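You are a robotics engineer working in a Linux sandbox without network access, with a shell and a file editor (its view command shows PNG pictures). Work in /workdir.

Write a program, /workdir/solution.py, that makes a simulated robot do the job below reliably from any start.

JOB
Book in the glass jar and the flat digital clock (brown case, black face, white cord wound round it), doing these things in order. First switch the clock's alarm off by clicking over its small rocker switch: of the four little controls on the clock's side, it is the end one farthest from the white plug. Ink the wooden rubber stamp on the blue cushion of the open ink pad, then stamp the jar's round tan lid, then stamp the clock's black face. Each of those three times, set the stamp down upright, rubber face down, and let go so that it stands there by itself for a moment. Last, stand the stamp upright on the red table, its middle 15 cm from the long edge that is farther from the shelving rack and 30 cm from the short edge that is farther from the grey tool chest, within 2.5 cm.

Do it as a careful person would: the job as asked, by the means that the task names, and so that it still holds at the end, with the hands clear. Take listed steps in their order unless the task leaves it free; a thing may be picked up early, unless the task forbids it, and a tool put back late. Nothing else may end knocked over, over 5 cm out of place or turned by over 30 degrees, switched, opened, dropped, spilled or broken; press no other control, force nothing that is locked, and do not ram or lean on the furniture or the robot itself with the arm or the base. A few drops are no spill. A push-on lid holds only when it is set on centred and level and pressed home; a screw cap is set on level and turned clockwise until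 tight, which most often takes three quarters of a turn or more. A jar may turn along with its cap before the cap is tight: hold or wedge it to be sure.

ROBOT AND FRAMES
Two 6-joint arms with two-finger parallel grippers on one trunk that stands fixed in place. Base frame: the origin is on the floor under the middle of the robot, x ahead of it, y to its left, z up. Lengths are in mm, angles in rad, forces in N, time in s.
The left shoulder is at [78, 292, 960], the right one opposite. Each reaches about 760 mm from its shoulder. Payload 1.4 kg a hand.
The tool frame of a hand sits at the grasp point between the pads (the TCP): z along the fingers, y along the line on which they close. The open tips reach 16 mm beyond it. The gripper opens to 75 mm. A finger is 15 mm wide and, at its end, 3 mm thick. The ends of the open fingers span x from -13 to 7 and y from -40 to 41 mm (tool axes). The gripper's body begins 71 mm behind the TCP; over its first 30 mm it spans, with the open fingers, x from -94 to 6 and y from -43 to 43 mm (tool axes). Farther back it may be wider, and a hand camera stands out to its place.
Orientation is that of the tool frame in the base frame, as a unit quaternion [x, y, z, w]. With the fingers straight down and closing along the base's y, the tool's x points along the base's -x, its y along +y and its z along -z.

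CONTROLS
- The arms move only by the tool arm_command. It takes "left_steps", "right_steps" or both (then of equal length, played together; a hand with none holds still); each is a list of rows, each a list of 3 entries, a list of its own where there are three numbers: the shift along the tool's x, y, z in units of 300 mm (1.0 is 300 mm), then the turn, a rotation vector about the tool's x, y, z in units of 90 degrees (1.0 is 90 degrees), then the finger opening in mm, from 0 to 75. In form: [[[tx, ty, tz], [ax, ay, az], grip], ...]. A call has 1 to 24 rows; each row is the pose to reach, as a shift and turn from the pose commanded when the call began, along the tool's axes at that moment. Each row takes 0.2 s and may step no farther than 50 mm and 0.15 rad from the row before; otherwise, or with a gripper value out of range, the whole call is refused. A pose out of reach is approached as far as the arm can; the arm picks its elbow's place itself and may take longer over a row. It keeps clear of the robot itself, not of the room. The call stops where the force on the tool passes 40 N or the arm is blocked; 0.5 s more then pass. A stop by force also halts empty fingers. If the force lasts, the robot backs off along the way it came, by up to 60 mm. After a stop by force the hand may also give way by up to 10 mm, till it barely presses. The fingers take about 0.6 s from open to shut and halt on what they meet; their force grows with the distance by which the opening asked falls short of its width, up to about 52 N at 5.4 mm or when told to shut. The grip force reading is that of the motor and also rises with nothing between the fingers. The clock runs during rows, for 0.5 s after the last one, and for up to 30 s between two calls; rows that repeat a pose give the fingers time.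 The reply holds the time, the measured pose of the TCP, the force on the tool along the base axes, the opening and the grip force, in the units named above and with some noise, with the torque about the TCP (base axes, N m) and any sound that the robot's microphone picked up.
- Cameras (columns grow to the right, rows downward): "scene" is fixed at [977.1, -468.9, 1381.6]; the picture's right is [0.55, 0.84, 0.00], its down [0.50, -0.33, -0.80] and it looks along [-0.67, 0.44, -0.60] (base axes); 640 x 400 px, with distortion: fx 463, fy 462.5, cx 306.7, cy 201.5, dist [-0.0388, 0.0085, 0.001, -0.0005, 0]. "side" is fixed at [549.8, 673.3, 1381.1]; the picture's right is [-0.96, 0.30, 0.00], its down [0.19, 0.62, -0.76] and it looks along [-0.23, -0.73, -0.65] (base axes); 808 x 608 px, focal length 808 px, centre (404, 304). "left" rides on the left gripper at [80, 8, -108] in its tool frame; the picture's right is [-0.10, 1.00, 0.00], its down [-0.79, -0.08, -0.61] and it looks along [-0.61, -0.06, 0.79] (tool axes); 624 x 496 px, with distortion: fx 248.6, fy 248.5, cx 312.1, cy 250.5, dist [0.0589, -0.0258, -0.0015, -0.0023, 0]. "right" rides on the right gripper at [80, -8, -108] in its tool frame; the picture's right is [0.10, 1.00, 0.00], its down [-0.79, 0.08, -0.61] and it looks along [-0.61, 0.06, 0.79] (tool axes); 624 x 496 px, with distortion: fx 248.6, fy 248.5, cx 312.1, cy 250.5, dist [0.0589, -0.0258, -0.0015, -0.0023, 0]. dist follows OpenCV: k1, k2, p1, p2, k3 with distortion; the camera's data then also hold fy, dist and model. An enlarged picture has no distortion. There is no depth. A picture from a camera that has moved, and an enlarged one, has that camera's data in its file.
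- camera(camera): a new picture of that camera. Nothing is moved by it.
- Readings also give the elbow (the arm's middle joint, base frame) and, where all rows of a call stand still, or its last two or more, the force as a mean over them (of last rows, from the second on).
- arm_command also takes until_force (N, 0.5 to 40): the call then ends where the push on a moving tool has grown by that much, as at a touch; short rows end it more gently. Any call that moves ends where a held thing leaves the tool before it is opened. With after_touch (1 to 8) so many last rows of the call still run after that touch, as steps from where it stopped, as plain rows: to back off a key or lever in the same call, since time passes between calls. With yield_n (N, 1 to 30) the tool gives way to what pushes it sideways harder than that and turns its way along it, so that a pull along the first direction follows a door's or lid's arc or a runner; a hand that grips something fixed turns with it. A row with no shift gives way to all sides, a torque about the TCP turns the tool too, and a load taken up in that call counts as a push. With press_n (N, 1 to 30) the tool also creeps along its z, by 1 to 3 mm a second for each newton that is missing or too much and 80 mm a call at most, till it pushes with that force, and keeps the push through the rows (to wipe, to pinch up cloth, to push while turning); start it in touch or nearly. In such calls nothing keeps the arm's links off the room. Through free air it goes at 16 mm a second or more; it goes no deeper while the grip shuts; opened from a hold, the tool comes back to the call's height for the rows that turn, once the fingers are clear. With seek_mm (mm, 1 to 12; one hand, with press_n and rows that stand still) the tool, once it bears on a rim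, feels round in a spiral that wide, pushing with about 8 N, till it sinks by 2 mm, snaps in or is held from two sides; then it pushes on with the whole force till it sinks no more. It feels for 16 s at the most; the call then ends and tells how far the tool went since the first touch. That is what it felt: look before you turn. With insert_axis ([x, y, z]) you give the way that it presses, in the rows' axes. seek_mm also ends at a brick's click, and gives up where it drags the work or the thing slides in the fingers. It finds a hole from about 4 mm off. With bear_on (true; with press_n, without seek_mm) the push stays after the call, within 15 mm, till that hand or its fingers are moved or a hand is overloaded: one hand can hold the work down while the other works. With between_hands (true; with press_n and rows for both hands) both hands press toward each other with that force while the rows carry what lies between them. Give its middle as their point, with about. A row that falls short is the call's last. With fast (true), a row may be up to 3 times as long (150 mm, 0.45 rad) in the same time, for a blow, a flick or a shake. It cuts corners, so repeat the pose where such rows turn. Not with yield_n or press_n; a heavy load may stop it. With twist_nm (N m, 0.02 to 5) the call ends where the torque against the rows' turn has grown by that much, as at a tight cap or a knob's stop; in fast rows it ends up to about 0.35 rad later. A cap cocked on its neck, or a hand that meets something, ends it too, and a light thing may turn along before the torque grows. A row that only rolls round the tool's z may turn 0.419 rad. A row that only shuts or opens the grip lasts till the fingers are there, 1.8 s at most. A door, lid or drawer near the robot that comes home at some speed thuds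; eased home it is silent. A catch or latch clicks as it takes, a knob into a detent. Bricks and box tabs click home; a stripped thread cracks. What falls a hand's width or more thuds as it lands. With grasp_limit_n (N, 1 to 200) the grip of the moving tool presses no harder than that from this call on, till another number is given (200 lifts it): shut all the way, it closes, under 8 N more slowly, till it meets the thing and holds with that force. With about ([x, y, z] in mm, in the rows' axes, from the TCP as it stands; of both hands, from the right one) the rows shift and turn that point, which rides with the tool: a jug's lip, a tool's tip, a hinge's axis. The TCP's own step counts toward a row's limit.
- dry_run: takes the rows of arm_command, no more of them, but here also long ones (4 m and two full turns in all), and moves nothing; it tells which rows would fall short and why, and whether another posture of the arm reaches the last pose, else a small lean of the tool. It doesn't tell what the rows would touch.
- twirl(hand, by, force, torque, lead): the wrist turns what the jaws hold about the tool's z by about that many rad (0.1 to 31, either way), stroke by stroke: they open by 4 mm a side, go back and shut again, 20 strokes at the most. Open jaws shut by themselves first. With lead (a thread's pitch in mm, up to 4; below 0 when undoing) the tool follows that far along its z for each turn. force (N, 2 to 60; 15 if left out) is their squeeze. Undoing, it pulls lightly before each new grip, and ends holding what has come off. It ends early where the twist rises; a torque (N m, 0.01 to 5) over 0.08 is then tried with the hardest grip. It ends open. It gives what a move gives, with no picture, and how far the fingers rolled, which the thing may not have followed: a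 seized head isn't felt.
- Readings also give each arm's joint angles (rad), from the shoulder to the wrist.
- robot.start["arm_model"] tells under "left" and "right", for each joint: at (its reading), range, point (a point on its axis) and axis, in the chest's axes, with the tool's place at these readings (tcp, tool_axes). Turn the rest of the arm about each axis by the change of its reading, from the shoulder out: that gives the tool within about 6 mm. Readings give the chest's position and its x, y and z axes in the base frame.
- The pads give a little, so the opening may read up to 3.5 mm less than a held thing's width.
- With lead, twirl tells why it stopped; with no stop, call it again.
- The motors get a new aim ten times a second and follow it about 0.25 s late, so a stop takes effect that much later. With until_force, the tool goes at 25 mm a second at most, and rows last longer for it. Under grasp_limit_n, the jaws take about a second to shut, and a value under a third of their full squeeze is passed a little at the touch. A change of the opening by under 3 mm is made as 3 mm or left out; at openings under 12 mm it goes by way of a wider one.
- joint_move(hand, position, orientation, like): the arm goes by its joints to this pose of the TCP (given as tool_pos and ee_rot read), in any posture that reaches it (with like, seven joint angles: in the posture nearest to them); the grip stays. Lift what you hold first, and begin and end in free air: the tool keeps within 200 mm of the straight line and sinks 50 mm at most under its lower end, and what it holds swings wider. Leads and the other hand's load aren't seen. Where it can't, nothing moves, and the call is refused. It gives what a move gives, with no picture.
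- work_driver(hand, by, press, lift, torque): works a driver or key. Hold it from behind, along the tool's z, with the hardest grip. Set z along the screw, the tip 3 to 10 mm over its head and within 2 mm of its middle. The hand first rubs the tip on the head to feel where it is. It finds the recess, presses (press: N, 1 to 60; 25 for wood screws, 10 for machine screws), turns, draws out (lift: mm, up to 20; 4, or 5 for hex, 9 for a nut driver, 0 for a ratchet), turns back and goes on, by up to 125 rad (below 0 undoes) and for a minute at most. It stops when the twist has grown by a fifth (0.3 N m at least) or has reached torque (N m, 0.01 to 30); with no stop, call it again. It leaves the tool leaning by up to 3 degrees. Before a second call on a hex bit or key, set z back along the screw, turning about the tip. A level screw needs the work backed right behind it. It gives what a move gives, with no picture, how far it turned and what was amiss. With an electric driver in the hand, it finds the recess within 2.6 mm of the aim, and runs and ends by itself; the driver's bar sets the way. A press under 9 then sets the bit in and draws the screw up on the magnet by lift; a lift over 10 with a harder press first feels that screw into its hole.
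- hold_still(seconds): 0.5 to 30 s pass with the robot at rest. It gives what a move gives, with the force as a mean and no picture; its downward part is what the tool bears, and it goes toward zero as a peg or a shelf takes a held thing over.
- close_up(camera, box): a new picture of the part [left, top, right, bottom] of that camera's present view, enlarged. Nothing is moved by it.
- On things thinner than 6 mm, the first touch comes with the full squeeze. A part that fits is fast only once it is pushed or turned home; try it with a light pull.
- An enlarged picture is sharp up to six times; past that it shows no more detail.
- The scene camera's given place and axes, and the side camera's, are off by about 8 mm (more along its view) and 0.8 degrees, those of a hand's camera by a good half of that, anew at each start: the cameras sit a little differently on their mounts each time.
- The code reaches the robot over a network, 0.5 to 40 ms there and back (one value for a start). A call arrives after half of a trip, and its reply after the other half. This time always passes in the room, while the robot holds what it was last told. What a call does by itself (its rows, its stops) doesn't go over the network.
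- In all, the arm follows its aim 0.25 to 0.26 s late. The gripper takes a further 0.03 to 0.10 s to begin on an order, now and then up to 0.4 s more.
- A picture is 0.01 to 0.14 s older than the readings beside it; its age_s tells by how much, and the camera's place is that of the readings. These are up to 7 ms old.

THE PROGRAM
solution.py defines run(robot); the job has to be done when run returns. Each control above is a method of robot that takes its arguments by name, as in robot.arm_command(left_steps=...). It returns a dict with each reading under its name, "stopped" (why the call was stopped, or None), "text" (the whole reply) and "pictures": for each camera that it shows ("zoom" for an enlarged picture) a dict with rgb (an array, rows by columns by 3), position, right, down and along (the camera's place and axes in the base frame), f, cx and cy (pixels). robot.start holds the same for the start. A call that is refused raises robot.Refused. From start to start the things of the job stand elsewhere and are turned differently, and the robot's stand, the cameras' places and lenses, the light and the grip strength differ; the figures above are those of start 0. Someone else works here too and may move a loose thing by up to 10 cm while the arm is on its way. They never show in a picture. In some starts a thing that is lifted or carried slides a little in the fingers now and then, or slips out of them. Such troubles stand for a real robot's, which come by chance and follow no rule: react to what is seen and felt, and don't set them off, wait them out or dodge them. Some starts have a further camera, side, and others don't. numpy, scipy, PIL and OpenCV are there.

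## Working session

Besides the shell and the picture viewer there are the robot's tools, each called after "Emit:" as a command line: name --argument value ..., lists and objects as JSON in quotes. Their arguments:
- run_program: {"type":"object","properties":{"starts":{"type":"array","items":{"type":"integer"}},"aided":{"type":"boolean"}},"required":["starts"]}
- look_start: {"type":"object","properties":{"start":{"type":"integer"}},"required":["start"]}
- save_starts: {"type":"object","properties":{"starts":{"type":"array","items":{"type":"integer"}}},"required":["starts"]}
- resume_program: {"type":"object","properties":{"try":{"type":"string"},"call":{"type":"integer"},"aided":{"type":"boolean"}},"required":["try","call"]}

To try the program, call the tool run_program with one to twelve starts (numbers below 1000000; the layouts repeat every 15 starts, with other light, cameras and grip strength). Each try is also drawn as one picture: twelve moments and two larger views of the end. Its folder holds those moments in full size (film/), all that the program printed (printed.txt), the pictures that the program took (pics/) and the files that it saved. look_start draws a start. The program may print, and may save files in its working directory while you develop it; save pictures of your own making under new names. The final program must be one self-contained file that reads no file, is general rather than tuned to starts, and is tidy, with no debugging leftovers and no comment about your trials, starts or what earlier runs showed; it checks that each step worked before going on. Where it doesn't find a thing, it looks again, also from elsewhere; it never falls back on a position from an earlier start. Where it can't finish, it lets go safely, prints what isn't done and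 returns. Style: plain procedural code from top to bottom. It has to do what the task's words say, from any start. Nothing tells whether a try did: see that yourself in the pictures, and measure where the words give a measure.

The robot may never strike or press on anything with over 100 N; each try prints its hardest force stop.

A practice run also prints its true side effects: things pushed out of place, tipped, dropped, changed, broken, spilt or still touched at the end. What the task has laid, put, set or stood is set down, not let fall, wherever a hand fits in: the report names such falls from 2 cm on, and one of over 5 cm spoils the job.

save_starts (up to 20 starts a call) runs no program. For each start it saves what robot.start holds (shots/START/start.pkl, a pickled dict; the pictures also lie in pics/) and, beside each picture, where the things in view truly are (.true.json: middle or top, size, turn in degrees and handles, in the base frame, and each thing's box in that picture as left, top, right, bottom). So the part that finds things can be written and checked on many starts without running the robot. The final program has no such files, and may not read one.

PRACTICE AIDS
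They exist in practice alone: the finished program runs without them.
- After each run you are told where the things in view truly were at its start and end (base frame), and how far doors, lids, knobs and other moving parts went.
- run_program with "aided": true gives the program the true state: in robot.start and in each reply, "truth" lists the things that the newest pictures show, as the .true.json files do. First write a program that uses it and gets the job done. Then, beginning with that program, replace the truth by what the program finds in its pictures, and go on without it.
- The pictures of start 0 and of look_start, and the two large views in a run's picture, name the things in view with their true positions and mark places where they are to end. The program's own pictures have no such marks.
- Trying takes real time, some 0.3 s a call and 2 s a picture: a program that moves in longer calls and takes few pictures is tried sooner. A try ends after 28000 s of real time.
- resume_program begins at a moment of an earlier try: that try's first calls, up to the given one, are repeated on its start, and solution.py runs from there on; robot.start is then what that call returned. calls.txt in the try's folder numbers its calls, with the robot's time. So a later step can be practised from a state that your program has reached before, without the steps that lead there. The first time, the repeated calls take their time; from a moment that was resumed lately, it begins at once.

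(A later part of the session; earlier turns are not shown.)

```bash
cd /workdir; cat src/1_head.py src/2_vision.py
```

```text
"""Switch the clock's alarm off, ink the stamp, stamp the jar's lid and the clock, and stand the stamp on its spot.

The left arm does the job, guided by its own camera. Things are found by fitting their known outlines to a picture.
Poses are 4 x 4 matrices in the base frame; a thing's origin is the middle of its foot. Lengths are in mm.
"""
import cv2
import numpy as np
from scipy.spatial.transform import Rotation
import pickle, time, traceback  # DBG

UP = np.array([0., 0., 1.])
LENS = np.array([80., 8., -107.6])
FINGER = np.array([[-31.7, .3, -21.5], [-17.6, 0, -1.1], [-3.5, -.2, 13.5], [5.9, 0, 14.3], [10.7, 0, 8.7],
                   [8.2, 2.1, 11.4], [8, 4.2, 1], [7.6, 7, -13.4], [9.4, 12.7, -31.4]])
OPEN = 75
ELBOW, STRETCHED = 3, .3
STIFFNESS = np.array([80., 80., 80., 80., 20., 10., 10.])
KNOB = np.array([0., 0., 61.5])
SPOTS = dict(pad=(0, 0, 13), jar=(0, 0, 90), clock=(-16, 70, 47), table=(300, -150, 0))
TABLE_HEIGHT = 760.
SURE = dict(table=.4, clock=.5)
CONTROLS = (55.2, 21.2, -7.1, -39.6)
PANEL = 122.
GRASP, SHALLOW_GRASP = np.array([-3., 0., -2.]), np.array([-1., 0., 7.])
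FINGERTIP = np.array([0., 0., 15.])
PIVOT = np.array([CONTROLS[3], PANEL, 26.])
PUSH = PIVOT + [7.5, 7.5, -3.5]
HOLD = np.array([5., -35., 47.])
LOOKOUTS = [((430, 80, 1000), 15), ((340, 160, 960), 40), ((290, 190, 1010), 5), ((400, 260, 990), 20), ((360, 20, 990), 20)]

LOG = open('log.txt', 'w') if __name__ != 'lib' else None  # DBG
TAPE, CALLS = [], [0]  # DBG
def log(*a):  # DBG
    with np.printoptions(precision=1, suppress=True, linewidth=200):  # DBG
        print(*[round(float(x), 2) if isinstance(x, (float, np.floating)) else x for x in a], file=LOG, flush=True)  # DBG
def note(what, view, f):  # DBG
    log('   ' + what, f['kind'], brief(f['pose']), f['count'], f['share'])  # DBG
    TAPE.append(('fit', view.get('n'), f['kind'], f['pose'], f['count'], f['share']))  # DBG
def truth(job, *names):  # DBG
    return [(t['name'][:9], t.get('top', t.get('centre')), t.get('yaw'), t.get('tilt'), t.get('now')) for t in job['reply'].get('truth', []) if t['name'] in names]  # DBG
TEST = dict()  # DBG
def hook_drop(job, kind, goal):  # DBG
    if TEST.get('drop') == kind:  # DBG
        TEST['drop'] = None; rng = TEST['rng']  # DBG
        here = hand_pose(job); top = max(here[2, 3], goal[2, 3], 915)  # DBG
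        move(job, backed(here, 0, top - here[2, 3]))  # DBG
        move(job, between(hand_pose(job), backed(goal, 0, top - goal[2, 3]), rng.uniform(.2, .8)))  # DBG
        move(job, hand_pose(job) @ pose(turn=(rng.uniform(-.5, .5), rng.uniform(.3, .6), 0)))  # DBG
        set_grip(job, 60); set_grip(job, 0); look(job); log('HOOK dropped', kind, truth(job, 'rubber stamp'))  # DBG
def hook_move(job, kind):  # DBG
    if kind in TEST.get('move', []) and kind in job['places'] and (kind != 'stamp' or TEST['rng'].uniform() < .5):  # DBG
        TEST['move'].remove(kind); rng = TEST['rng']; a = rng.uniform(0, 6.28); r = rng.uniform(50, 100)  # DBG
        job['places'][kind] = nudged(job['places'][kind], np.r_[r * np.cos(a), r * np.sin(a), 0, 0, 0, rng.uniform(-.3, .3)]); log('HOOK moved', kind, r * np.cos(a), r * np.sin(a))  # DBG
def brief(T):  # DBG
    return '(%.1f %.1f %.1f yaw %.1f lean %.1f)' % (*T[:3, 3], np.degrees(yaw_of(T)), np.degrees(lean_of(T)))  # DBG


# Geometry

def pose(place=(0, 0, 0), turn=(0, 0, 0)):
    T = np.eye(4)
    T[:3, :3], T[:3, 3] = cv2.Rodrigues(np.array(turn, float))[0], place
    return T


def apply(T, points):
    return np.asarray(points) @ T[:3, :3].T + T[:3, 3]


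def inverse(T):
    return np.linalg.inv(T)


def nudged(T, x):
    """T shifted by x[:3] and turned about its own origin by x[3:], both in the base's axes."""
    return pose(T[:3, 3] + x[:3], x[3:]) @ pose(-T[:3, 3]) @ T


def turn_of(T):
    return Rotation.from_matrix(T[:3, :3]).as_rotvec()


def yaw_of(T):
    return np.arctan2(T[1, 0], T[0, 0])


def lean_of(T):
    return np.arccos(np.clip(T[2, 2], -1, 1))


def upright(T):
    return lean_of(T) < .5


def distance(A, B):
    return np.linalg.norm(A[:3, 3] - B[:3, 3])


def unit(v):
    return v / (np.linalg.norm(v, axis=-1, keepdims=True) + 1e-12)


def ramp(x, zero, one):
    return np.clip((x - zero) / (one - zero), 0, 1)


def solve(misfit, x, spread, scale, rounds=3):
    """Robust least squares on pixel misfits, with x expected within `spread` of zero."""
    for _ in range(rounds):
        r = misfit(x)
        J = np.column_stack([(misfit(x + d) - r) / d.sum() for d in np.diag(spread * 1e-4)])
        weight = .25 / (1 + (r / scale) ** 2) ** 2
        x = x - np.linalg.solve(J.T @ (J * weight[:, None]) + np.diag(spread ** -2.), J.T @ (weight * r) + x / spread ** 2)
    return x


# Shapes: for each thing, groups of convex parts with the colour that fills them

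def lathe(*profile):
    a = np.linspace(0, 2 * np.pi, 36, endpoint=False)
    return np.vstack([np.c_[r * np.cos(a), r * np.sin(a), 0 * a + z] for r, z in profile])


def rectangle(x0, x1, y0, y1, z):
    return np.array([[x0, y0, z], [x0, y1, z], [x1, y1, z], [x1, y0, z]], float)


def block(x0, x1, y0, y1, z0, z1):
    return np.vstack([rectangle(x0, x1, y0, y1, z0), rectangle(x0, x1, y0, y1, z1)])


def rounded(corners, by):
    return np.vstack([corners + d for d in lathe((by, 0))[::3]])


BALL = lathe(*[(15.9 * np.sin(a), KNOB[2] + 15.9 * np.cos(a)) for a in np.linspace(0, 2.4, 13)], (7.3, 36))
SHAPES = dict(
    stamp=[('wood', [rounded(block(-27.3, 27.3, -11.5, 11.5, 6, 16.5), 3), lathe((8.3, 16.5), (7.3, 36)), BALL])],
    jar=[('wood', [lathe((34.7, 75), (34.7, 88.5), (33.2, 90))])],
    pad=[('blue', [rectangle(-50, 50, -31.3, 31.3, 14)])],
    table=[('table', [rectangle(0, 1578, -911, 0, 0)])],
    clock=[('brown', [block(-88.5, 89.5, -124, PANEL, 0, 50)]),
           ('not brown', [rectangle(-80.4, 73.2, -113, 116, 49.5)]),
           ('display', [rectangle(-15.3, 36, -77, 81, 47.3)]),
           ('not brown', [block(x - w, x + w, PANEL, PANEL + 4.5, 26 - h, 26 + h)
                          for x, w, h in zip(CONTROLS, (4.5, 4.5, 4.5, 9.5), (4.5, 4.5, 4.5, 6))])])
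ROCKER = [np.array([[x, y, z] for x, y in half for z in (-6, 6)], float)
          for half in ([(-.7, 3.1), (7.7, 6.4), (9.1, 0), (-1, 0)], [(0, 3.1), (-9.7, 2.7), (-9.1, 0), (0, 0)])]
SHAPES.update(on=[('not brown', ROCKER)], off=[('not brown', [half * [-1, 1, 1] for half in ROCKER])])
THINGS = ['table', 'pad', 'jar', 'stamp', 'clock']
CORDS = [[(-88, 76), (-60, 93), (-30, 97), (15, 99)], [(-88, 45), (-40, 42), (20, 28), (60, 23), (88, 27)],
         [(-88, 16), (-30, 20), (20, 29), (88, 34)], [(-88, -10), (-30, -1), (30, 6), (88, 11)]]
PLUG = [(15, 94), (15, 104), (57, 114), (57, 85)]
BULK = [('pad', block(-56, 56, -109, 109, 0, 16)), *[('jar', block(-x, x, -y, y, 0, 90)) for x, y in ((35, 13), (26, 26), (13, 35))],
        ('clock', block(-95, 95, -124, 126, 0, 58)), ('clock', block(15, 72, 85, 114, 0, 65)),
        ('stamp', block(-31, 31, -16, 16, 0, 18)), ('stamp', block(-16, 16, -16, 16, 0, 78))]
SOLE = np.array([[x, y, 0.] for x in (-30, 0, 30) for y in (-15, 15)])
HAND = np.array([[x, y, z] for xs, ys, zs in (((-6, 7), (-41, -20, 0, 20, 41), (16,)), ((-30, 10), (-52, -26, 0, 26, 52), (-30,)),
                                              ((-94, -45, 8), (-62, -30, 0, 30, 62), (-71, -101, -150)),
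                                              ((60, 80), (-14, 8, 30), (-95, -125)), ((97,), (-14, 8, 30), (-97, -118)))
                 for x in xs for y in ys for z in zs], float)


# Pictures

def grey_gains(rgb):
    pixels = cv2.blur(rgb, (5, 5))[::4, ::4].reshape(-1, 3).astype(float)
    pixels, gains = pixels[(pixels.max(1) < 245) & (pixels.max(1) > 60)], np.ones(3)
    for limit in (.35, .2, .12):
        grey = pixels[np.ptp(pixels * gains, axis=1) < limit * (pixels * gains).max(1)]
        if len(grey) > 50:
            gains = 1 / np.median(grey / grey.mean(1, keepdims=True), 0)
    return gains


def read_pose(reply, hand='left'):
    return pose(reply[hand + '_tool_pos'], Rotation.from_quat(reply[hand + '_ee_rot']).as_rotvec())


def rolled(twist, angles):
    """The hand's twist against its readings, in the tool's axes: it arises before the last joint."""
    return pose(turn=UP * angles[-1]) @ twist @ pose(turn=-UP * angles[-1])


def make_view(job, picture):
    """A picture with its camera, and maps of how well each pixel matches the colours of the things."""
    image = cv2.GaussianBlur(picture['rgb'].astype(np.float32), (0, 0), .8) * np.float32(job['gains'] / 255)
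    hue, sat, value = cv2.split(cv2.cvtColor(image, cv2.COLOR_RGB2HSV))
    hue = (hue + 60) % 360 - 60

    def band(a, b, c, d, dull, rich):
        return ramp(hue, a, b) * ramp(hue, d, c) * ramp(sat, dull, rich) * ramp(value, .04, .08)

    view = {'image': image, 'value': value, 'table': band(-35, -25, 11, 15, .08, .2), 'wood': band(19, 24, 52, 60, .15, .3),
            'blue': band(195, 205, 238, 248, .2, .4), 'display': band(-25, -18, -2, 4, .4, .6),
            'brown': band(7, 12, 25, 30, .1, .2), 'white': ramp(value, .45, .6) * ramp(sat, .25, .15),
            'read': read_pose(job['reply']), 'angles': job['reply']['left_joint angles'],
            'mount': np.eye(4), 'grip': job['reply']['left_grip_width'],
            'f': np.array([picture['f'], picture.get('fy', picture['f'])]), 'c': np.array([picture['cx'], picture['cy']]),
            'dist': np.array(picture.get('dist', np.zeros(5)), float)}
    view['not brown'] = 1 - view['brown']
    view['mount'][:3, :3] = view['read'][:3, :3].T @ np.column_stack([picture['right'], picture['down'], picture['along']])
    seat_view(job, view)
    return view


def seat_view(job, view):
    """Place the view's camera by the hand's calibration, and mark what the gripper hides."""
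    view['mount'][:3, 3] = job['lens']
    view['tool'] = view['read'] @ rolled(job['twist'], view['angles'])
    view['camera'] = view['tool'] @ view['mount']
    view['hidden'] = np.zeros(view['value'].shape, np.uint8)
    cover(view, view['tool'], [block(-94, 6, -62, 62, -95, -71)])
    for side in (1, -1):
        finger = np.r_[FINGER, block(-45, 10, 0, 24, -71, -60)] + [0, view['grip'] / 2, 0]
        cover(view, view['tool'], [finger * [1, side, 1]])


def cover(view, T, parts):
    for part in parts:
        hull = cv2.convexHull(np.clip(project(view, apply(T, part)), -5000, 5000).astype(np.int32))
        cv2.fillConvexPoly(view['hidden'], hull, 1)
        cv2.polylines(view['hidden'], [hull], True, 1, 5)


def project(view, points, camera=None):
    camera = view['camera'] if camera is None else camera
    d = (np.atleast_2d(points) - camera[:3, 3]) @ camera[:3, :3]
    x, y = (d[:, :2] / np.maximum(d[:, 2:], .01)).T
    k1, k2, p1, p2 = view['dist'][:4]
    r2 = np.minimum(x * x + y * y, 3)
    s = 1 + k1 * r2 + k2 * r2 * r2
    return np.c_[x * s + 2 * p1 * x * y + p2 * (r2 + 2 * x * x), y * s + p1 * (r2 + 2 * y * y) + 2 * p2 * x * y] * view['f'] + view['c']


def on_plane(view, pixels, z):
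    lens = np.array([[view['f'][0], 0, view['c'][0]], [0, view['f'][1], view['c'][1]], [0, 0, 1]])
    xy = cv2.undistortPoints(np.asarray(pixels, float).reshape(-1, 1, 2), lens, view['dist']).reshape(-1, 2)
    rays, eye = np.c_[xy, np.ones(len(xy))] @ view['camera'][:3, :3].T, view['camera'][:3, 3]
    return eye + rays * min(z - eye[2], -1) / np.minimum(rays[:, 2:], -1e-3)


def sample(image, pixels, outside=None):
    pixels = np.clip(pixels, -9999, 9999).astype(np.float32)
    border = dict(borderMode=cv2.BORDER_REPLICATE) if outside is None else dict(borderValue=outside)
    return cv2.remap(image, pixels[..., 0], pixels[..., 1], cv2.INTER_LINEAR, **border)


def in_sight(view, pixels):
    return sample(view['hidden'], pixels[None], 1)[0] == 0


# Fitting outlines to a picture

def outline(view, T, parts):
    """Points along the silhouette of the parts (in the thing's frame), with their outward directions in the picture."""
    eye = apply(inverse(T), view['camera'][:3, 3])
    ahead = unit(unit(np.vstack(parts) - eye).mean(0))
    right = unit(np.cross(ahead, [.3, .2, .9]))
    axes = np.c_[right, np.cross(ahead, right), ahead]

    def flat(points):
        d = (points - eye) @ axes
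        return d[:, :2] / np.maximum(d[:, 2:], 1)

    loops = [P[cv2.convexHull(flat(P).astype(np.float32), returnPoints=False).ravel()] if np.ptp(P[:, 2]) else P for P in parts]
    found = []
    for loop in loops:
        closed = np.r_[loop, loop[:1]]
        way = np.r_[0, np.cumsum(np.linalg.norm(np.diff(closed, axis=0), axis=1))]
        dense = np.column_stack([np.interp(np.arange(0, way[-1], max(.3, way[-1] / 3000)), way, column) for column in closed.T])
        pixels = project(view, apply(T, dense))
        steps = np.diff(pixels, axis=0)
        keep = np.diff(np.r_[0, np.cumsum(np.linalg.norm(steps, axis=1)) // 3]) > 0
        keep &= np.linalg.norm(dense[:-1] - eye, axis=1) < 800
        points, outward = dense[:-1][keep], unit(steps[keep])[:, ::-1] * [1, -1]
        keep = np.ones(len(points), bool)
        for other in loops:
            if other is not loop:
                corners = flat(other)
                out = unit(np.roll(corners, -1, 0) - corners)[:, ::-1] * [1, -1]
                keep &= (flat(points) @ out.T - (corners * out).sum(1)).max(1) > -1e-3
        found.append(np.c_[points, outward][keep])
    return np.hsplit(np.vstack(found), [3])


def find_edges(view, inside, pixels, outward, reach):
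    """Where, along each outward direction, the colour `inside` ends at a sharp edge; and whether it does."""
    k, rows = np.arange(-reach - 3, reach + 4.), np.arange(len(pixels))
    line = pixels[:, None] + k[:, None] * outward[:, None]
    match, colour = sample(inside, line), sample(view['image'], line)
    slope = np.linalg.norm(colour[:, 2:] - colour[:, :-2], axis=2)
    drop = (match[:, :-6] + match[:, 1:-5] - match[:, 5:-1] - match[:, 6:]) / 2
    best = (np.clip(drop, 0, 1) * np.sqrt(slope[:, 2:-2]) * (1 - .4 * (k[3:-3] / reach) ** 2)).argmax(1)
    near = slope[rows[:, None], best[:, None] + np.arange(5)]
    near = (near - near.min(1, keepdims=True)) ** 2 + 1e-12
    offset = k[best + 3] + near @ np.arange(-2, 3) / near.sum(1)
    return pixels + offset[:, None] * outward, drop[rows, best] > .4


def match_outline(view, kind, T, reach):
    """The thing's visible outline points, their directions and the edges found for them, and how many were looked for."""
    eye, found, sought = apply(inverse(T), view['camera'][:3, 3]), [np.zeros((0, 7))], 0
    for colour, parts in SHAPES[kind]:
        from_above = np.ptp(parts[0][:, 2]) > 0 or eye[2] - parts[0][0, 2] > 25
        if not from_above or (kind == 'clock' and len(parts) > 1 and eye[1] < PANEL + 40):
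            continue
        points, outward = outline(view, T, parts)
        pixels = project(view, apply(T, points))
        if not len(points):
            continue
        keep = in_sight(view, pixels + 3 * outward) & in_sight(view, pixels - 3 * outward)
        if kind == 'stamp':
            keep &= (points[:, 2] > 7) | (abs(points[:, 0]) > 27)    # a white label covers one long side
        if keep.any():
            edges, ok = find_edges(view, view[colour], pixels[keep], outward[keep], reach)
            found.append(np.c_[points[keep], outward[keep], edges][ok & in_sight(view, edges)])
            sought += keep.sum()
    return np.vstack(found), sought


def edge_misfit(view, matches, T, camera=None):
    return ((project(view, apply(T, matches[:, :3]), camera) - matches[:, 5:]) * matches[:, 3:5]).sum(1)


def fit(view, kind, guess, spread, reaches=(14, 9, 5, 3, 3)):
    """The pose near `guess` that suits the picture best, with the count and share of outline points that agree."""
    x = np.zeros(6)
    for reach in reaches:
        matches, sought = match_outline(view, kind, nudged(guess, x), reach)
        if len(matches) < 10:
            return dict(kind=kind, pose=guess, sought=sought, count=0, share=0.)
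        x = solve(lambda x: edge_misfit(view, matches, nudged(guess, x)), x, np.array(spread, float), max(1.2, reach / 2))
    agree = abs(edge_misfit(view, matches, nudged(guess, x))) < 1.5
    if kind == 'table' and (abs(matches[agree, :2]) > 1).sum(0).min() < 25:
        agree[:] = False    # one edge alone does not fix the corner
    return dict(kind=kind, pose=nudged(guess, x), sought=sought, count=agree.sum(), share=agree.sum() / sought,
                view=view, matches=matches[agree])


def merit(found):
    return found['count'] * found['share']


def convincing(found, slack=0.):
    return found['count'] >= 20 and found['share'] >= SURE.get(found['kind'], .6) - slack


def best_fit(view, kind, guesses, spread):
    """The best fit from any of the guesses, or None if even that is not convincing."""
    fits = [fit(view, kind, guess, spread) for guess in guesses]
    for f in sorted(fits, key=lambda f: -merit(f))[:1]:  # DBG
        note('best%d' % len(fits), view, f)  # DBG
    return max(filter(convincing, fits), key=merit, default=None)


# First guesses

def blobs(view, colour, z, least, most):
    """Middles, on the plane z, of the patches of a colour whose area is between `least` and `most` square mm."""
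    mask = cv2.morphologyEx(np.uint8((view[colour] > .5) & (view['hidden'] == 0)), cv2.MORPH_OPEN, np.ones((3, 3)))
    _, _, stats, middles = cv2.connectedComponentsWithStats(mask)
    found = []
    for pixels, middle in zip(stats[1:, cv2.CC_STAT_AREA], middles[1:]):
        place = on_plane(view, middle, z)[0]
        depth = (place - view['camera'][:3, 3]) @ view['camera'][:3, 2]
        if depth < 700 and least < pixels * (depth / view['f'][0]) ** 2 < most:
            found.append((pixels, place))
    return [place for _, place in sorted(found, key=lambda f: -f[0])[:5]]


def table_guesses(view, z):
    """The table's corner at which the robot stands: x runs along its long edge, to the robot's left."""
    mask = cv2.morphologyEx(np.uint8((view['table'] > .5) & (view['hidden'] == 0)), cv2.MORPH_OPEN, np.ones((7, 7)))
    patches = cv2.findContours(mask, cv2.RETR_EXTERNAL, cv2.CHAIN_APPROX_NONE)[0]
    if not patches:
        return []
    rim = on_plane(view, max(patches, key=cv2.contourArea), z)
    rim = rim[np.linalg.norm(rim - view['camera'][:3, 3], axis=1) < 700]
    if len(rim) < 50:
        return []
    hull = cv2.approxPolyDP(cv2.convexHull(np.float32(rim[:, :2])), 6, True)[:, 0]
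    guesses = []
    for side in sorted(np.roll(hull, -1, 0) - hull, key=lambda s: -np.hypot(*s))[:5]:
        axes = pose(turn=UP * (np.arctan2(side[1], side[0]) % (np.pi / 2)))
        local = rim @ axes[:3, :3]
        guesses.append(axes @ pose((local[:, 0].min(), local[:, 1].max(), z)))
    return guesses


def clock_guesses(view, z):
    """Matches of a drawing of the clock's top against the picture, as seen from straight above."""
    step, half = 4, 40
    origin = np.r_[view['camera'][:2, 3] - 600, z + 50]
    grid = origin + step * np.dstack([*np.meshgrid(np.arange(300), np.arange(300)), np.zeros((300, 300))])
    pixels = project(view, grid.reshape(-1, 3)).reshape(300, 300, 2)
    layers = np.dstack([view['brown'], view['display'], view['white']]) * (view['hidden'] == 0)[..., None]
    seen = sample(np.float32(layers), pixels, 0)
    matches = []
    for yaw in np.radians(np.arange(0, 360, 6)):
        def cells(points):
            flat = np.array(points, float)[:, :2] @ pose(turn=UP * yaw)[:2, :2].T
            return np.int32(np.round(flat / step + half))

        drawing = np.zeros((2 * half + 1, 2 * half + 1, 3), np.float32)
        for (_, parts), colour in zip(SHAPES['clock'], ((1, 0, 0), (-.3, -.3, -.1), (0, 1, 0))):
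            cv2.fillConvexPoly(drawing, cells(parts[0][:4]), colour)
        cv2.polylines(drawing, [cells(cord) for cord in CORDS], False, (0, 0, 1))
        cv2.fillConvexPoly(drawing, cells(PLUG), (0, 0, 1))
        _, score, _, cell = cv2.minMaxLoc(cv2.matchTemplate(seen, drawing, cv2.TM_CCORR))
        matches.append((score, pose(np.r_[origin[:2] + step * (np.array(cell) + half), z], UP * yaw)))
    return [T for _, T in sorted(matches, key=lambda m: -m[0])[:4]]


def lying_guesses(view, z):
    """Rough poses at which the stamp may lie, on a side or on an end, on the level z."""
    return [pose(place, UP * yaw) @ pose(turn=turn) @ pose(UP * -33) for place in blobs(view, 'wood', z + 18, 600, 5000)
            for yaw in np.radians(np.arange(0, 360, 30)) for turn in ((np.pi / 2, 0, 0), (0, 1.85, 0))]


def guesses_for(view, kind, z):
    """Rough upright poses at which a thing may stand on the level z."""
    if kind in ('table', 'clock'):
        return table_guesses(view, z) if kind == 'table' else clock_guesses(view, z)
    colour, height, least, most, yaws = dict(stamp=('wood', 35, 700, 5000, 4), jar=('wood', 85, 1200, 9000, 1),
                                             pad=('blue', 14, 1000, 11000, 6))[kind]
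    return [pose(place - UP * height, UP * np.pi * k / yaws)
            for place in blobs(view, colour, z + height, least, most) for k in range(yaws)]


# Calibration of the hand

def fit_fingers(views, x):
    """The camera's offset near x that suits the outlines of the open fingers best, and how many points agree with it."""
    def misfit(x):
        return edge_misfit(first, matches, np.eye(4), pose(LENS + x, turn_of(first['mount'])))

    points, onward, first = [], [], views[0]
    for side in (1, -1):
        rim = ((FINGER + [0, OPEN / 2, 0]) * [1, side, 1])[::side]
        for a, b in zip(rim, rim[1:]):
            points += [a + (b - a) * (k + .5) / 6 for k in range(6)]
            onward += [a + (b - a) * (k + .6) / 6 for k in range(6)]
    for reach in (12, 8, 5, 3, 3):
        camera = pose(LENS + x, turn_of(first['mount']))
        pixels = project(first, points, camera)
        outward = unit(project(first, onward, camera) - pixels)[:, ::-1] * [1, -1]
        matches = np.zeros((0, 7))
        for view in views:
            shade = np.percentile(sample(view['value'], (pixels - 5 * outward)[None]), 40)
            edges, ok = find_edges(view, ramp(view['value'], shade + .17, shade + .07), pixels, outward, reach)
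            matches = np.r_[matches, np.c_[points, outward, edges][ok]]
        x = solve(misfit, x, np.full(3, 8.), max(1, reach / 3))
    return x, (abs(misfit(x)) < 1.5).sum()


def calibrate_lens(job, views):
    """Where the camera sits on the gripper. One guess is not enough: its fit may settle on one finger alone."""
    guesses = [views[0]['mount'][:3, :3] @ (x, y, z) for x in (-6, 0, 6) for y in (-6, 0, 6) for z in (-16, -8, 0, 8, 16)]
    job['lens'] = LENS + max((fit_fingers(views, guess) for guess in guesses), key=lambda found: found[1])[0]
    log('lens', job['lens'] - LENS, fit_fingers(views, job['lens'] - LENS)[1])  # DBG


def calibrate_hand(job, views, sightings):
    """How the hand is truly turned against its readings, the table's height and the things' places, from several views."""
    first = {s['kind']: s['pose'] for s in sorted(sightings, key=lambda s: s['count'])}
    kinds = list(first)
    spread = np.array([.1] * 3 + [40] + [40, 40, .3] * len(kinds) + ([2.5] * 3 + [.007] * 3) * len(views))

    def unpack(x):
        places = {kind: pose((*(first[kind][:2, 3] + d[:2]), job['level'] + x[3]), UP * (yaw_of(first[kind]) + d[2]))
                  for kind, d in zip(kinds, x[4:].reshape(-1, 3))}
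        slack = x[4 + 3 * len(kinds):].reshape(-1, 6)
        return places, {id(v): nudged(v['tool'] @ rolled(pose(turn=x[:3]), v['angles']), d) @ v['mount']
                        for v, d in zip(views, slack)}

    def misfit(x):
        places, cameras = unpack(x)
        parts = []
        for s in sightings:
            flip = np.pi * round((yaw_of(s['pose']) - yaw_of(first[s['kind']])) / np.pi)
            parts.append(edge_misfit(s['view'], s['matches'], places[s['kind']] @ pose(turn=UP * flip), cameras[id(s['view'])]))
        return np.concatenate(parts)

    x = np.zeros(len(spread))
    for scale in (40, 10, 3, 1.5):
        x = solve(misfit, x, spread, scale)
    log('hand', np.degrees(x[:3]), job['level'] + x[3], (abs(misfit(x)) < 1.5).mean(), x[4 + 3 * len(kinds):].reshape(-1, 6)[:, :3].ravel())  # DBG
    job['places'].update(unpack(x)[0])
    job['twist'], job['level'] = job['twist'] @ pose(turn=x[:3]), job['level'] + x[3]
```

```bash
cd /workdir; cat src/3_arm.py
```

```text
# The arm

def joints(job):
    return np.array(job['reply'][job['side'] + '_joint angles'])


def hand_pose(job):
    return read_pose(job['reply'], job['side']) @ rolled(job['twist'], joints(job))


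def hand_at(place, heading, tilt, point=(0, 0, 0)):
    """The hand with its tool point at `place`, its fingers closing level and tilted from straight down toward the heading."""
    return pose(place, UP * heading) @ pose(turn=(0, np.pi - tilt, 0)) @ pose(-np.array(point, float))


def from_shoulder(job, place):
    return (place - apply(job['chest'], job['model']['point'][0]))[:2]


def bearing(job, place):
    """The heading in which the arm points straight at a place."""
    return np.arctan2(*from_shoulder(job, place)[::-1])


def radius(job, place):
    return np.linalg.norm(from_shoulder(job, place))


def heading_of(hand):
    return np.arctan2(hand[1, 2], hand[0, 2]) if abs(hand[2, 1]) > .3 else np.arctan2(-hand[0, 1], hand[1, 1])


def backed(hand, back, up):
    heading = heading_of(hand)
    return pose((-back * np.cos(heading), -back * np.sin(heading), up)) @ hand


def arm_at(job, angles):
    """The hand's pose at these joint angles, and how each joint shifts and turns it."""
    model, T, lines = job['model'], job['chest'], []
    for point, axis, change in zip(np.array(model['point']), unit(np.array(model['axis'])), np.subtract(angles, model['at'])):
        lines.append((apply(T, point), T[:3, :3] @ axis))
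        T = T @ pose(point, axis * change) @ pose(-point)
    home = pose(model['tcp'])
    home[:3, :3] = np.transpose(model['tool_axes'])
    T, (pivots, axes) = T @ home @ rolled(job['twist'], angles), np.transpose(lines, (1, 0, 2))
    return T, np.c_[np.cross(axes, T[:3, 3] - pivots), axes].T


def angles_for(job, hand):
    """The joint angles that bring the hand nearest to a pose, and whether they bring it there."""
    angles, limits, scale = np.array(job['model']['at']), np.array(job['model']['range']), np.repeat([1, 200], 3)
    limits[ELBOW, 0] = STRETCHED
    for _ in range(25):
        T, J = arm_at(job, angles)
        error, J = np.r_[hand[:3, 3] - T[:3, 3], turn_of(hand @ inverse(T))] * scale, J * scale[:, None]
        if np.linalg.norm(error) < 1:
            return angles, True
        step = J.T @ np.linalg.solve(J @ J.T + 25 * np.eye(6), error)
        angles = np.clip(angles + step / max(1, abs(step).max() / .5), *limits.T)
    return angles, False


def reach_margin(job, hand):
    """How far (rad) the joints stay from their limits and the arm from being stretched with the hand there; -1 out of reach."""
    (angles, reached), (low, high) = angles_for(job, hand), np.transpose(job['model']['range'])
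    return min(*np.minimum(angles - low, high - angles)[low < high], .75 * (angles[ELBOW] - STRETCHED)) if reached else -1


def ground_under(job, points, margin, ignore, floor=0.):
    """The height of whatever stands under each point, or else that of a floor so far over the table."""
    ground = np.full(len(points), job['level'] + floor)
    for kind, corners in BULK:
        if kind in job['places'] and kind not in ignore:
            flat = pose(job['places'][kind][:3, 3] * [1, 1, 0], UP * yaw_of(job['places'][kind]))
            box, local = apply(inverse(flat) @ job['places'][kind], corners), apply(inverse(flat), points)
            over = ((local > box.min(0) - margin) & (local < box.max(0) + margin))[:, :2].all(1)
            ground[over] = np.maximum(ground[over], box[:, 2].max())
    return ground


def headroom(job, hand, ignore=(), floor=0.):
    """The least height of the hand, and of a stamp that it carries, over what is under them."""
    points, half = HAND.copy(), max(job['grip'], 36) / 2 + 8 - HAND[:, 2] / 4
    points[:, 1] = np.clip(HAND[:, 1], -half, half)
    if job['held'] is not None and 'stamp' not in ignore:
        points = np.r_[points, apply(job['held'], SOLE)]
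    return (apply(hand, points)[:, 2] - ground_under(job, apply(hand, points), 6., ignore, floor)).min()


def between(A, B, share):
    step = inverse(A) @ B
    return A @ pose(step[:3, 3] * share, turn_of(step) * share)


def command(job, rows, **options):
    job['reply'], job['aim'] = job['robot'].arm_command(**{job['side'] + '_steps': rows}, **options), None
    TAPE.append(('cmd', job['side'], rows[-1], {k: v for k, v in job['reply'].items() if k != 'pictures'}))  # DBG
    odd = [l for l in job['reply']['text'].split('\n') if not l.startswith(('left_', 'right_', 'time', 'chest')) and 'joints allow' not in l]  # DBG
    if odd or job['reply']['stopped']:  # DBG
        log('   !!', odd, job['reply']['stopped'])  # DBG
    CALLS[0] += 1  # DBG


def rows_for(job, start, goal):
    """Rows for a straight move, gentle enough not to set the soft arm swinging; and whether they go the whole way."""
    twist = rolled(job['twist'], joints(job))
    step = twist @ inverse(start) @ goal @ inverse(twist)
    shift, turn = step[:3, 3], turn_of(step)
    length, angle = np.linalg.norm(shift), np.linalg.norm(turn)
    swing = abs(angles_for(job, goal)[0] - angles_for(job, start)[0])[:ELBOW + 1].max()
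    count = int(max(2.8 * max(length, 150 * angle) ** (1 / 3) - 1, length / 18, angle / .07, swing / .04)) + 1
    s = np.arange(1, min(count, 24) + 1) / min(count, 24)
    shares = s ** 3 * (10 - 15 * s + 6 * s * s) * min(1, 24 / count)
    return [[list(shift * k / 300), list(turn * k / (np.pi / 2)), job['grip']] for k in shares], count <= 24


def move(job, goal):
    """Move the hand straight to a pose. Returns False if the move was stopped or does not get there."""
    for _ in range(4):
        rows, whole = rows_for(job, hand_pose(job), goal)
        command(job, rows)
        log('  move%s %d' % (job['side'][0], len(rows)), brief(goal @ pose(turn=(0, np.pi, 0))), 'err', hand_pose(job)[:3, 3] - goal[:3, 3], np.degrees(turn_of(hand_pose(job) @ inverse(goal))), 'F', np.array(job['reply'][job['side'] + '_wrist_force']), 'w', job['reply'][job['side'] + '_grip_width'], 'el', joints(job)[3], 't', job['reply']['time'], '#', CALLS[0])  # DBG
        if whole or job['reply']['stopped']:
            break
    return whole and not job['reply']['stopped']


def settle(job, goal, within, rounds=6):
    """Move to a pose, then take up what the soft joints left over."""
    for _ in range(rounds):
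        if not move(job, goal):
            return False
        if distance(hand_pose(job), goal) < within:
            break
    return distance(hand_pose(job), goal) < within + 4


def lower(job, goal, step, doubt):
    """Sink step by step until the hand no longer follows; tells whether that is within `doubt` of the goal's height."""
    gaps = [hand_pose(job)[2, 3] - goal[2, 3]]
    while len(gaps) < 25 and gaps[-1] > -doubt:
        if not move(job, backed(between(hand_pose(job), backed(goal, 0, gaps[-1]), .6), 0, -step)):
            break
        gaps.append(hand_pose(job)[2, 3] - goal[2, 3])
        patience = int(np.clip(1 + 2 * gaps[-1] / step, doubt / 8, 6))    # sticking joints also halt the hand for a while
        if len(gaps) > patience and gaps[-1 - patience] - gaps[-1] < .6 * step:
            log('  lowered', np.array(gaps), np.array(job['reply'][job['side'] + '_wrist_force']))  # DBG
            return gaps[-1] < doubt
    log('  NOT lowered', np.array(gaps))  # DBG
    return False


def bear(job, force):
    """Push with the fingertips, by commanding the hand as far beyond its place as the soft joints need for the force."""
    hand, (here, J) = hand_pose(job), arm_at(job, joints(job))
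    torques = J.T @ np.r_[force, np.cross(hand[:3, :3] @ FINGERTIP, force)] / 1000
    goal = hand @ inverse(here) @ arm_at(job, joints(job) + torques / STIFFNESS)[0]
    command(job, rows_for(job, hand if job['aim'] is None else job['aim'], goal)[0])
    job['aim'] = goal


def ease(job):
    if job['aim'] is not None:
        bear(job, np.zeros(3))


def set_grip(job, opening, **options):
    job['grip'] = opening
    command(job, [[[0, 0, 0], [0, 0, 0], opening]] * 2, **options)
    log('  grip', opening, job['reply']['left_grip_width'], job['reply']['left_finger_force'], 'at', hand_pose(job)[:3, 3], 'F', np.array(job['reply']['left_wrist_force']))  # DBG


def within_reach(job, hand):
    """The pose, drawn toward the shoulder as far as it takes to reach it."""
    heading = bearing(job, hand[:3, 3])
    for back in (0, 20, 40, 70, 100, 140, -20, -50):
        drawn = pose((-back * np.cos(heading), -back * np.sin(heading), 0)) @ hand
        if reach_margin(job, drawn) > .05:
            return drawn
    return hand


def travel(job, goal):
    """Move the hand to a pose by the lowest way that passes clear of everything, even if a thing has been moved."""
    ends, ways = [hand_pose(job), goal], []
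    at_ends = min(15., *[headroom(job, T) - 1 for T in ends])

    def spare(hand):
        midway = min(np.linalg.norm((hand - T)[:2, 3]) for T in ends) > 60
        wanted = 15. if min(distance(hand, T) for T in ends) > 30 else at_ends
        return headroom(job, hand, floor=85. * midway) - wanted

    for extra in (None, 0, 25, 50, 80, 120, 170):
        way = list(ends)
        if extra is not None:
            top = max(T[2, 3] for T in ends) + extra
            way[1:1] = [within_reach(job, backed(T, 0, top - T[2, 3])) for T in ends if top > T[2, 3] + 5]
        ways.append((min(spare(between(A, B, k)) for A, B in zip(way, way[1:]) for k in np.linspace(0, 1, 25)), way))
        if ways[-1][0] >= 0:
            break
    log(' travel', len(ways), [round(w[0]) for w in ways])  # DBG
    return all(move(job, T) for T in max(ways, key=lambda w: w[0])[1][1:])


def rise(job):
    """Lift the hand straight up until it is over everything that stands on the table."""
    short = job['level'] + 190 - hand_pose(job)[2, 3]
    if short > 20:
        move(job, within_reach(job, backed(hand_pose(job), 0, short)))


def park(helper):
    """Take the right hand off the clock, up, and away to its own side."""
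    rest = hand_at(np.array([270., -440., 1010.]), 0., 0.)
    ease(helper)
    if hand_pose(helper)[2, 3] < 900:
        move(helper, backed(hand_pose(helper), 10, 30))
    if distance(hand_pose(helper), rest) > 40:
        rise(helper)
        move(helper, rest)
```

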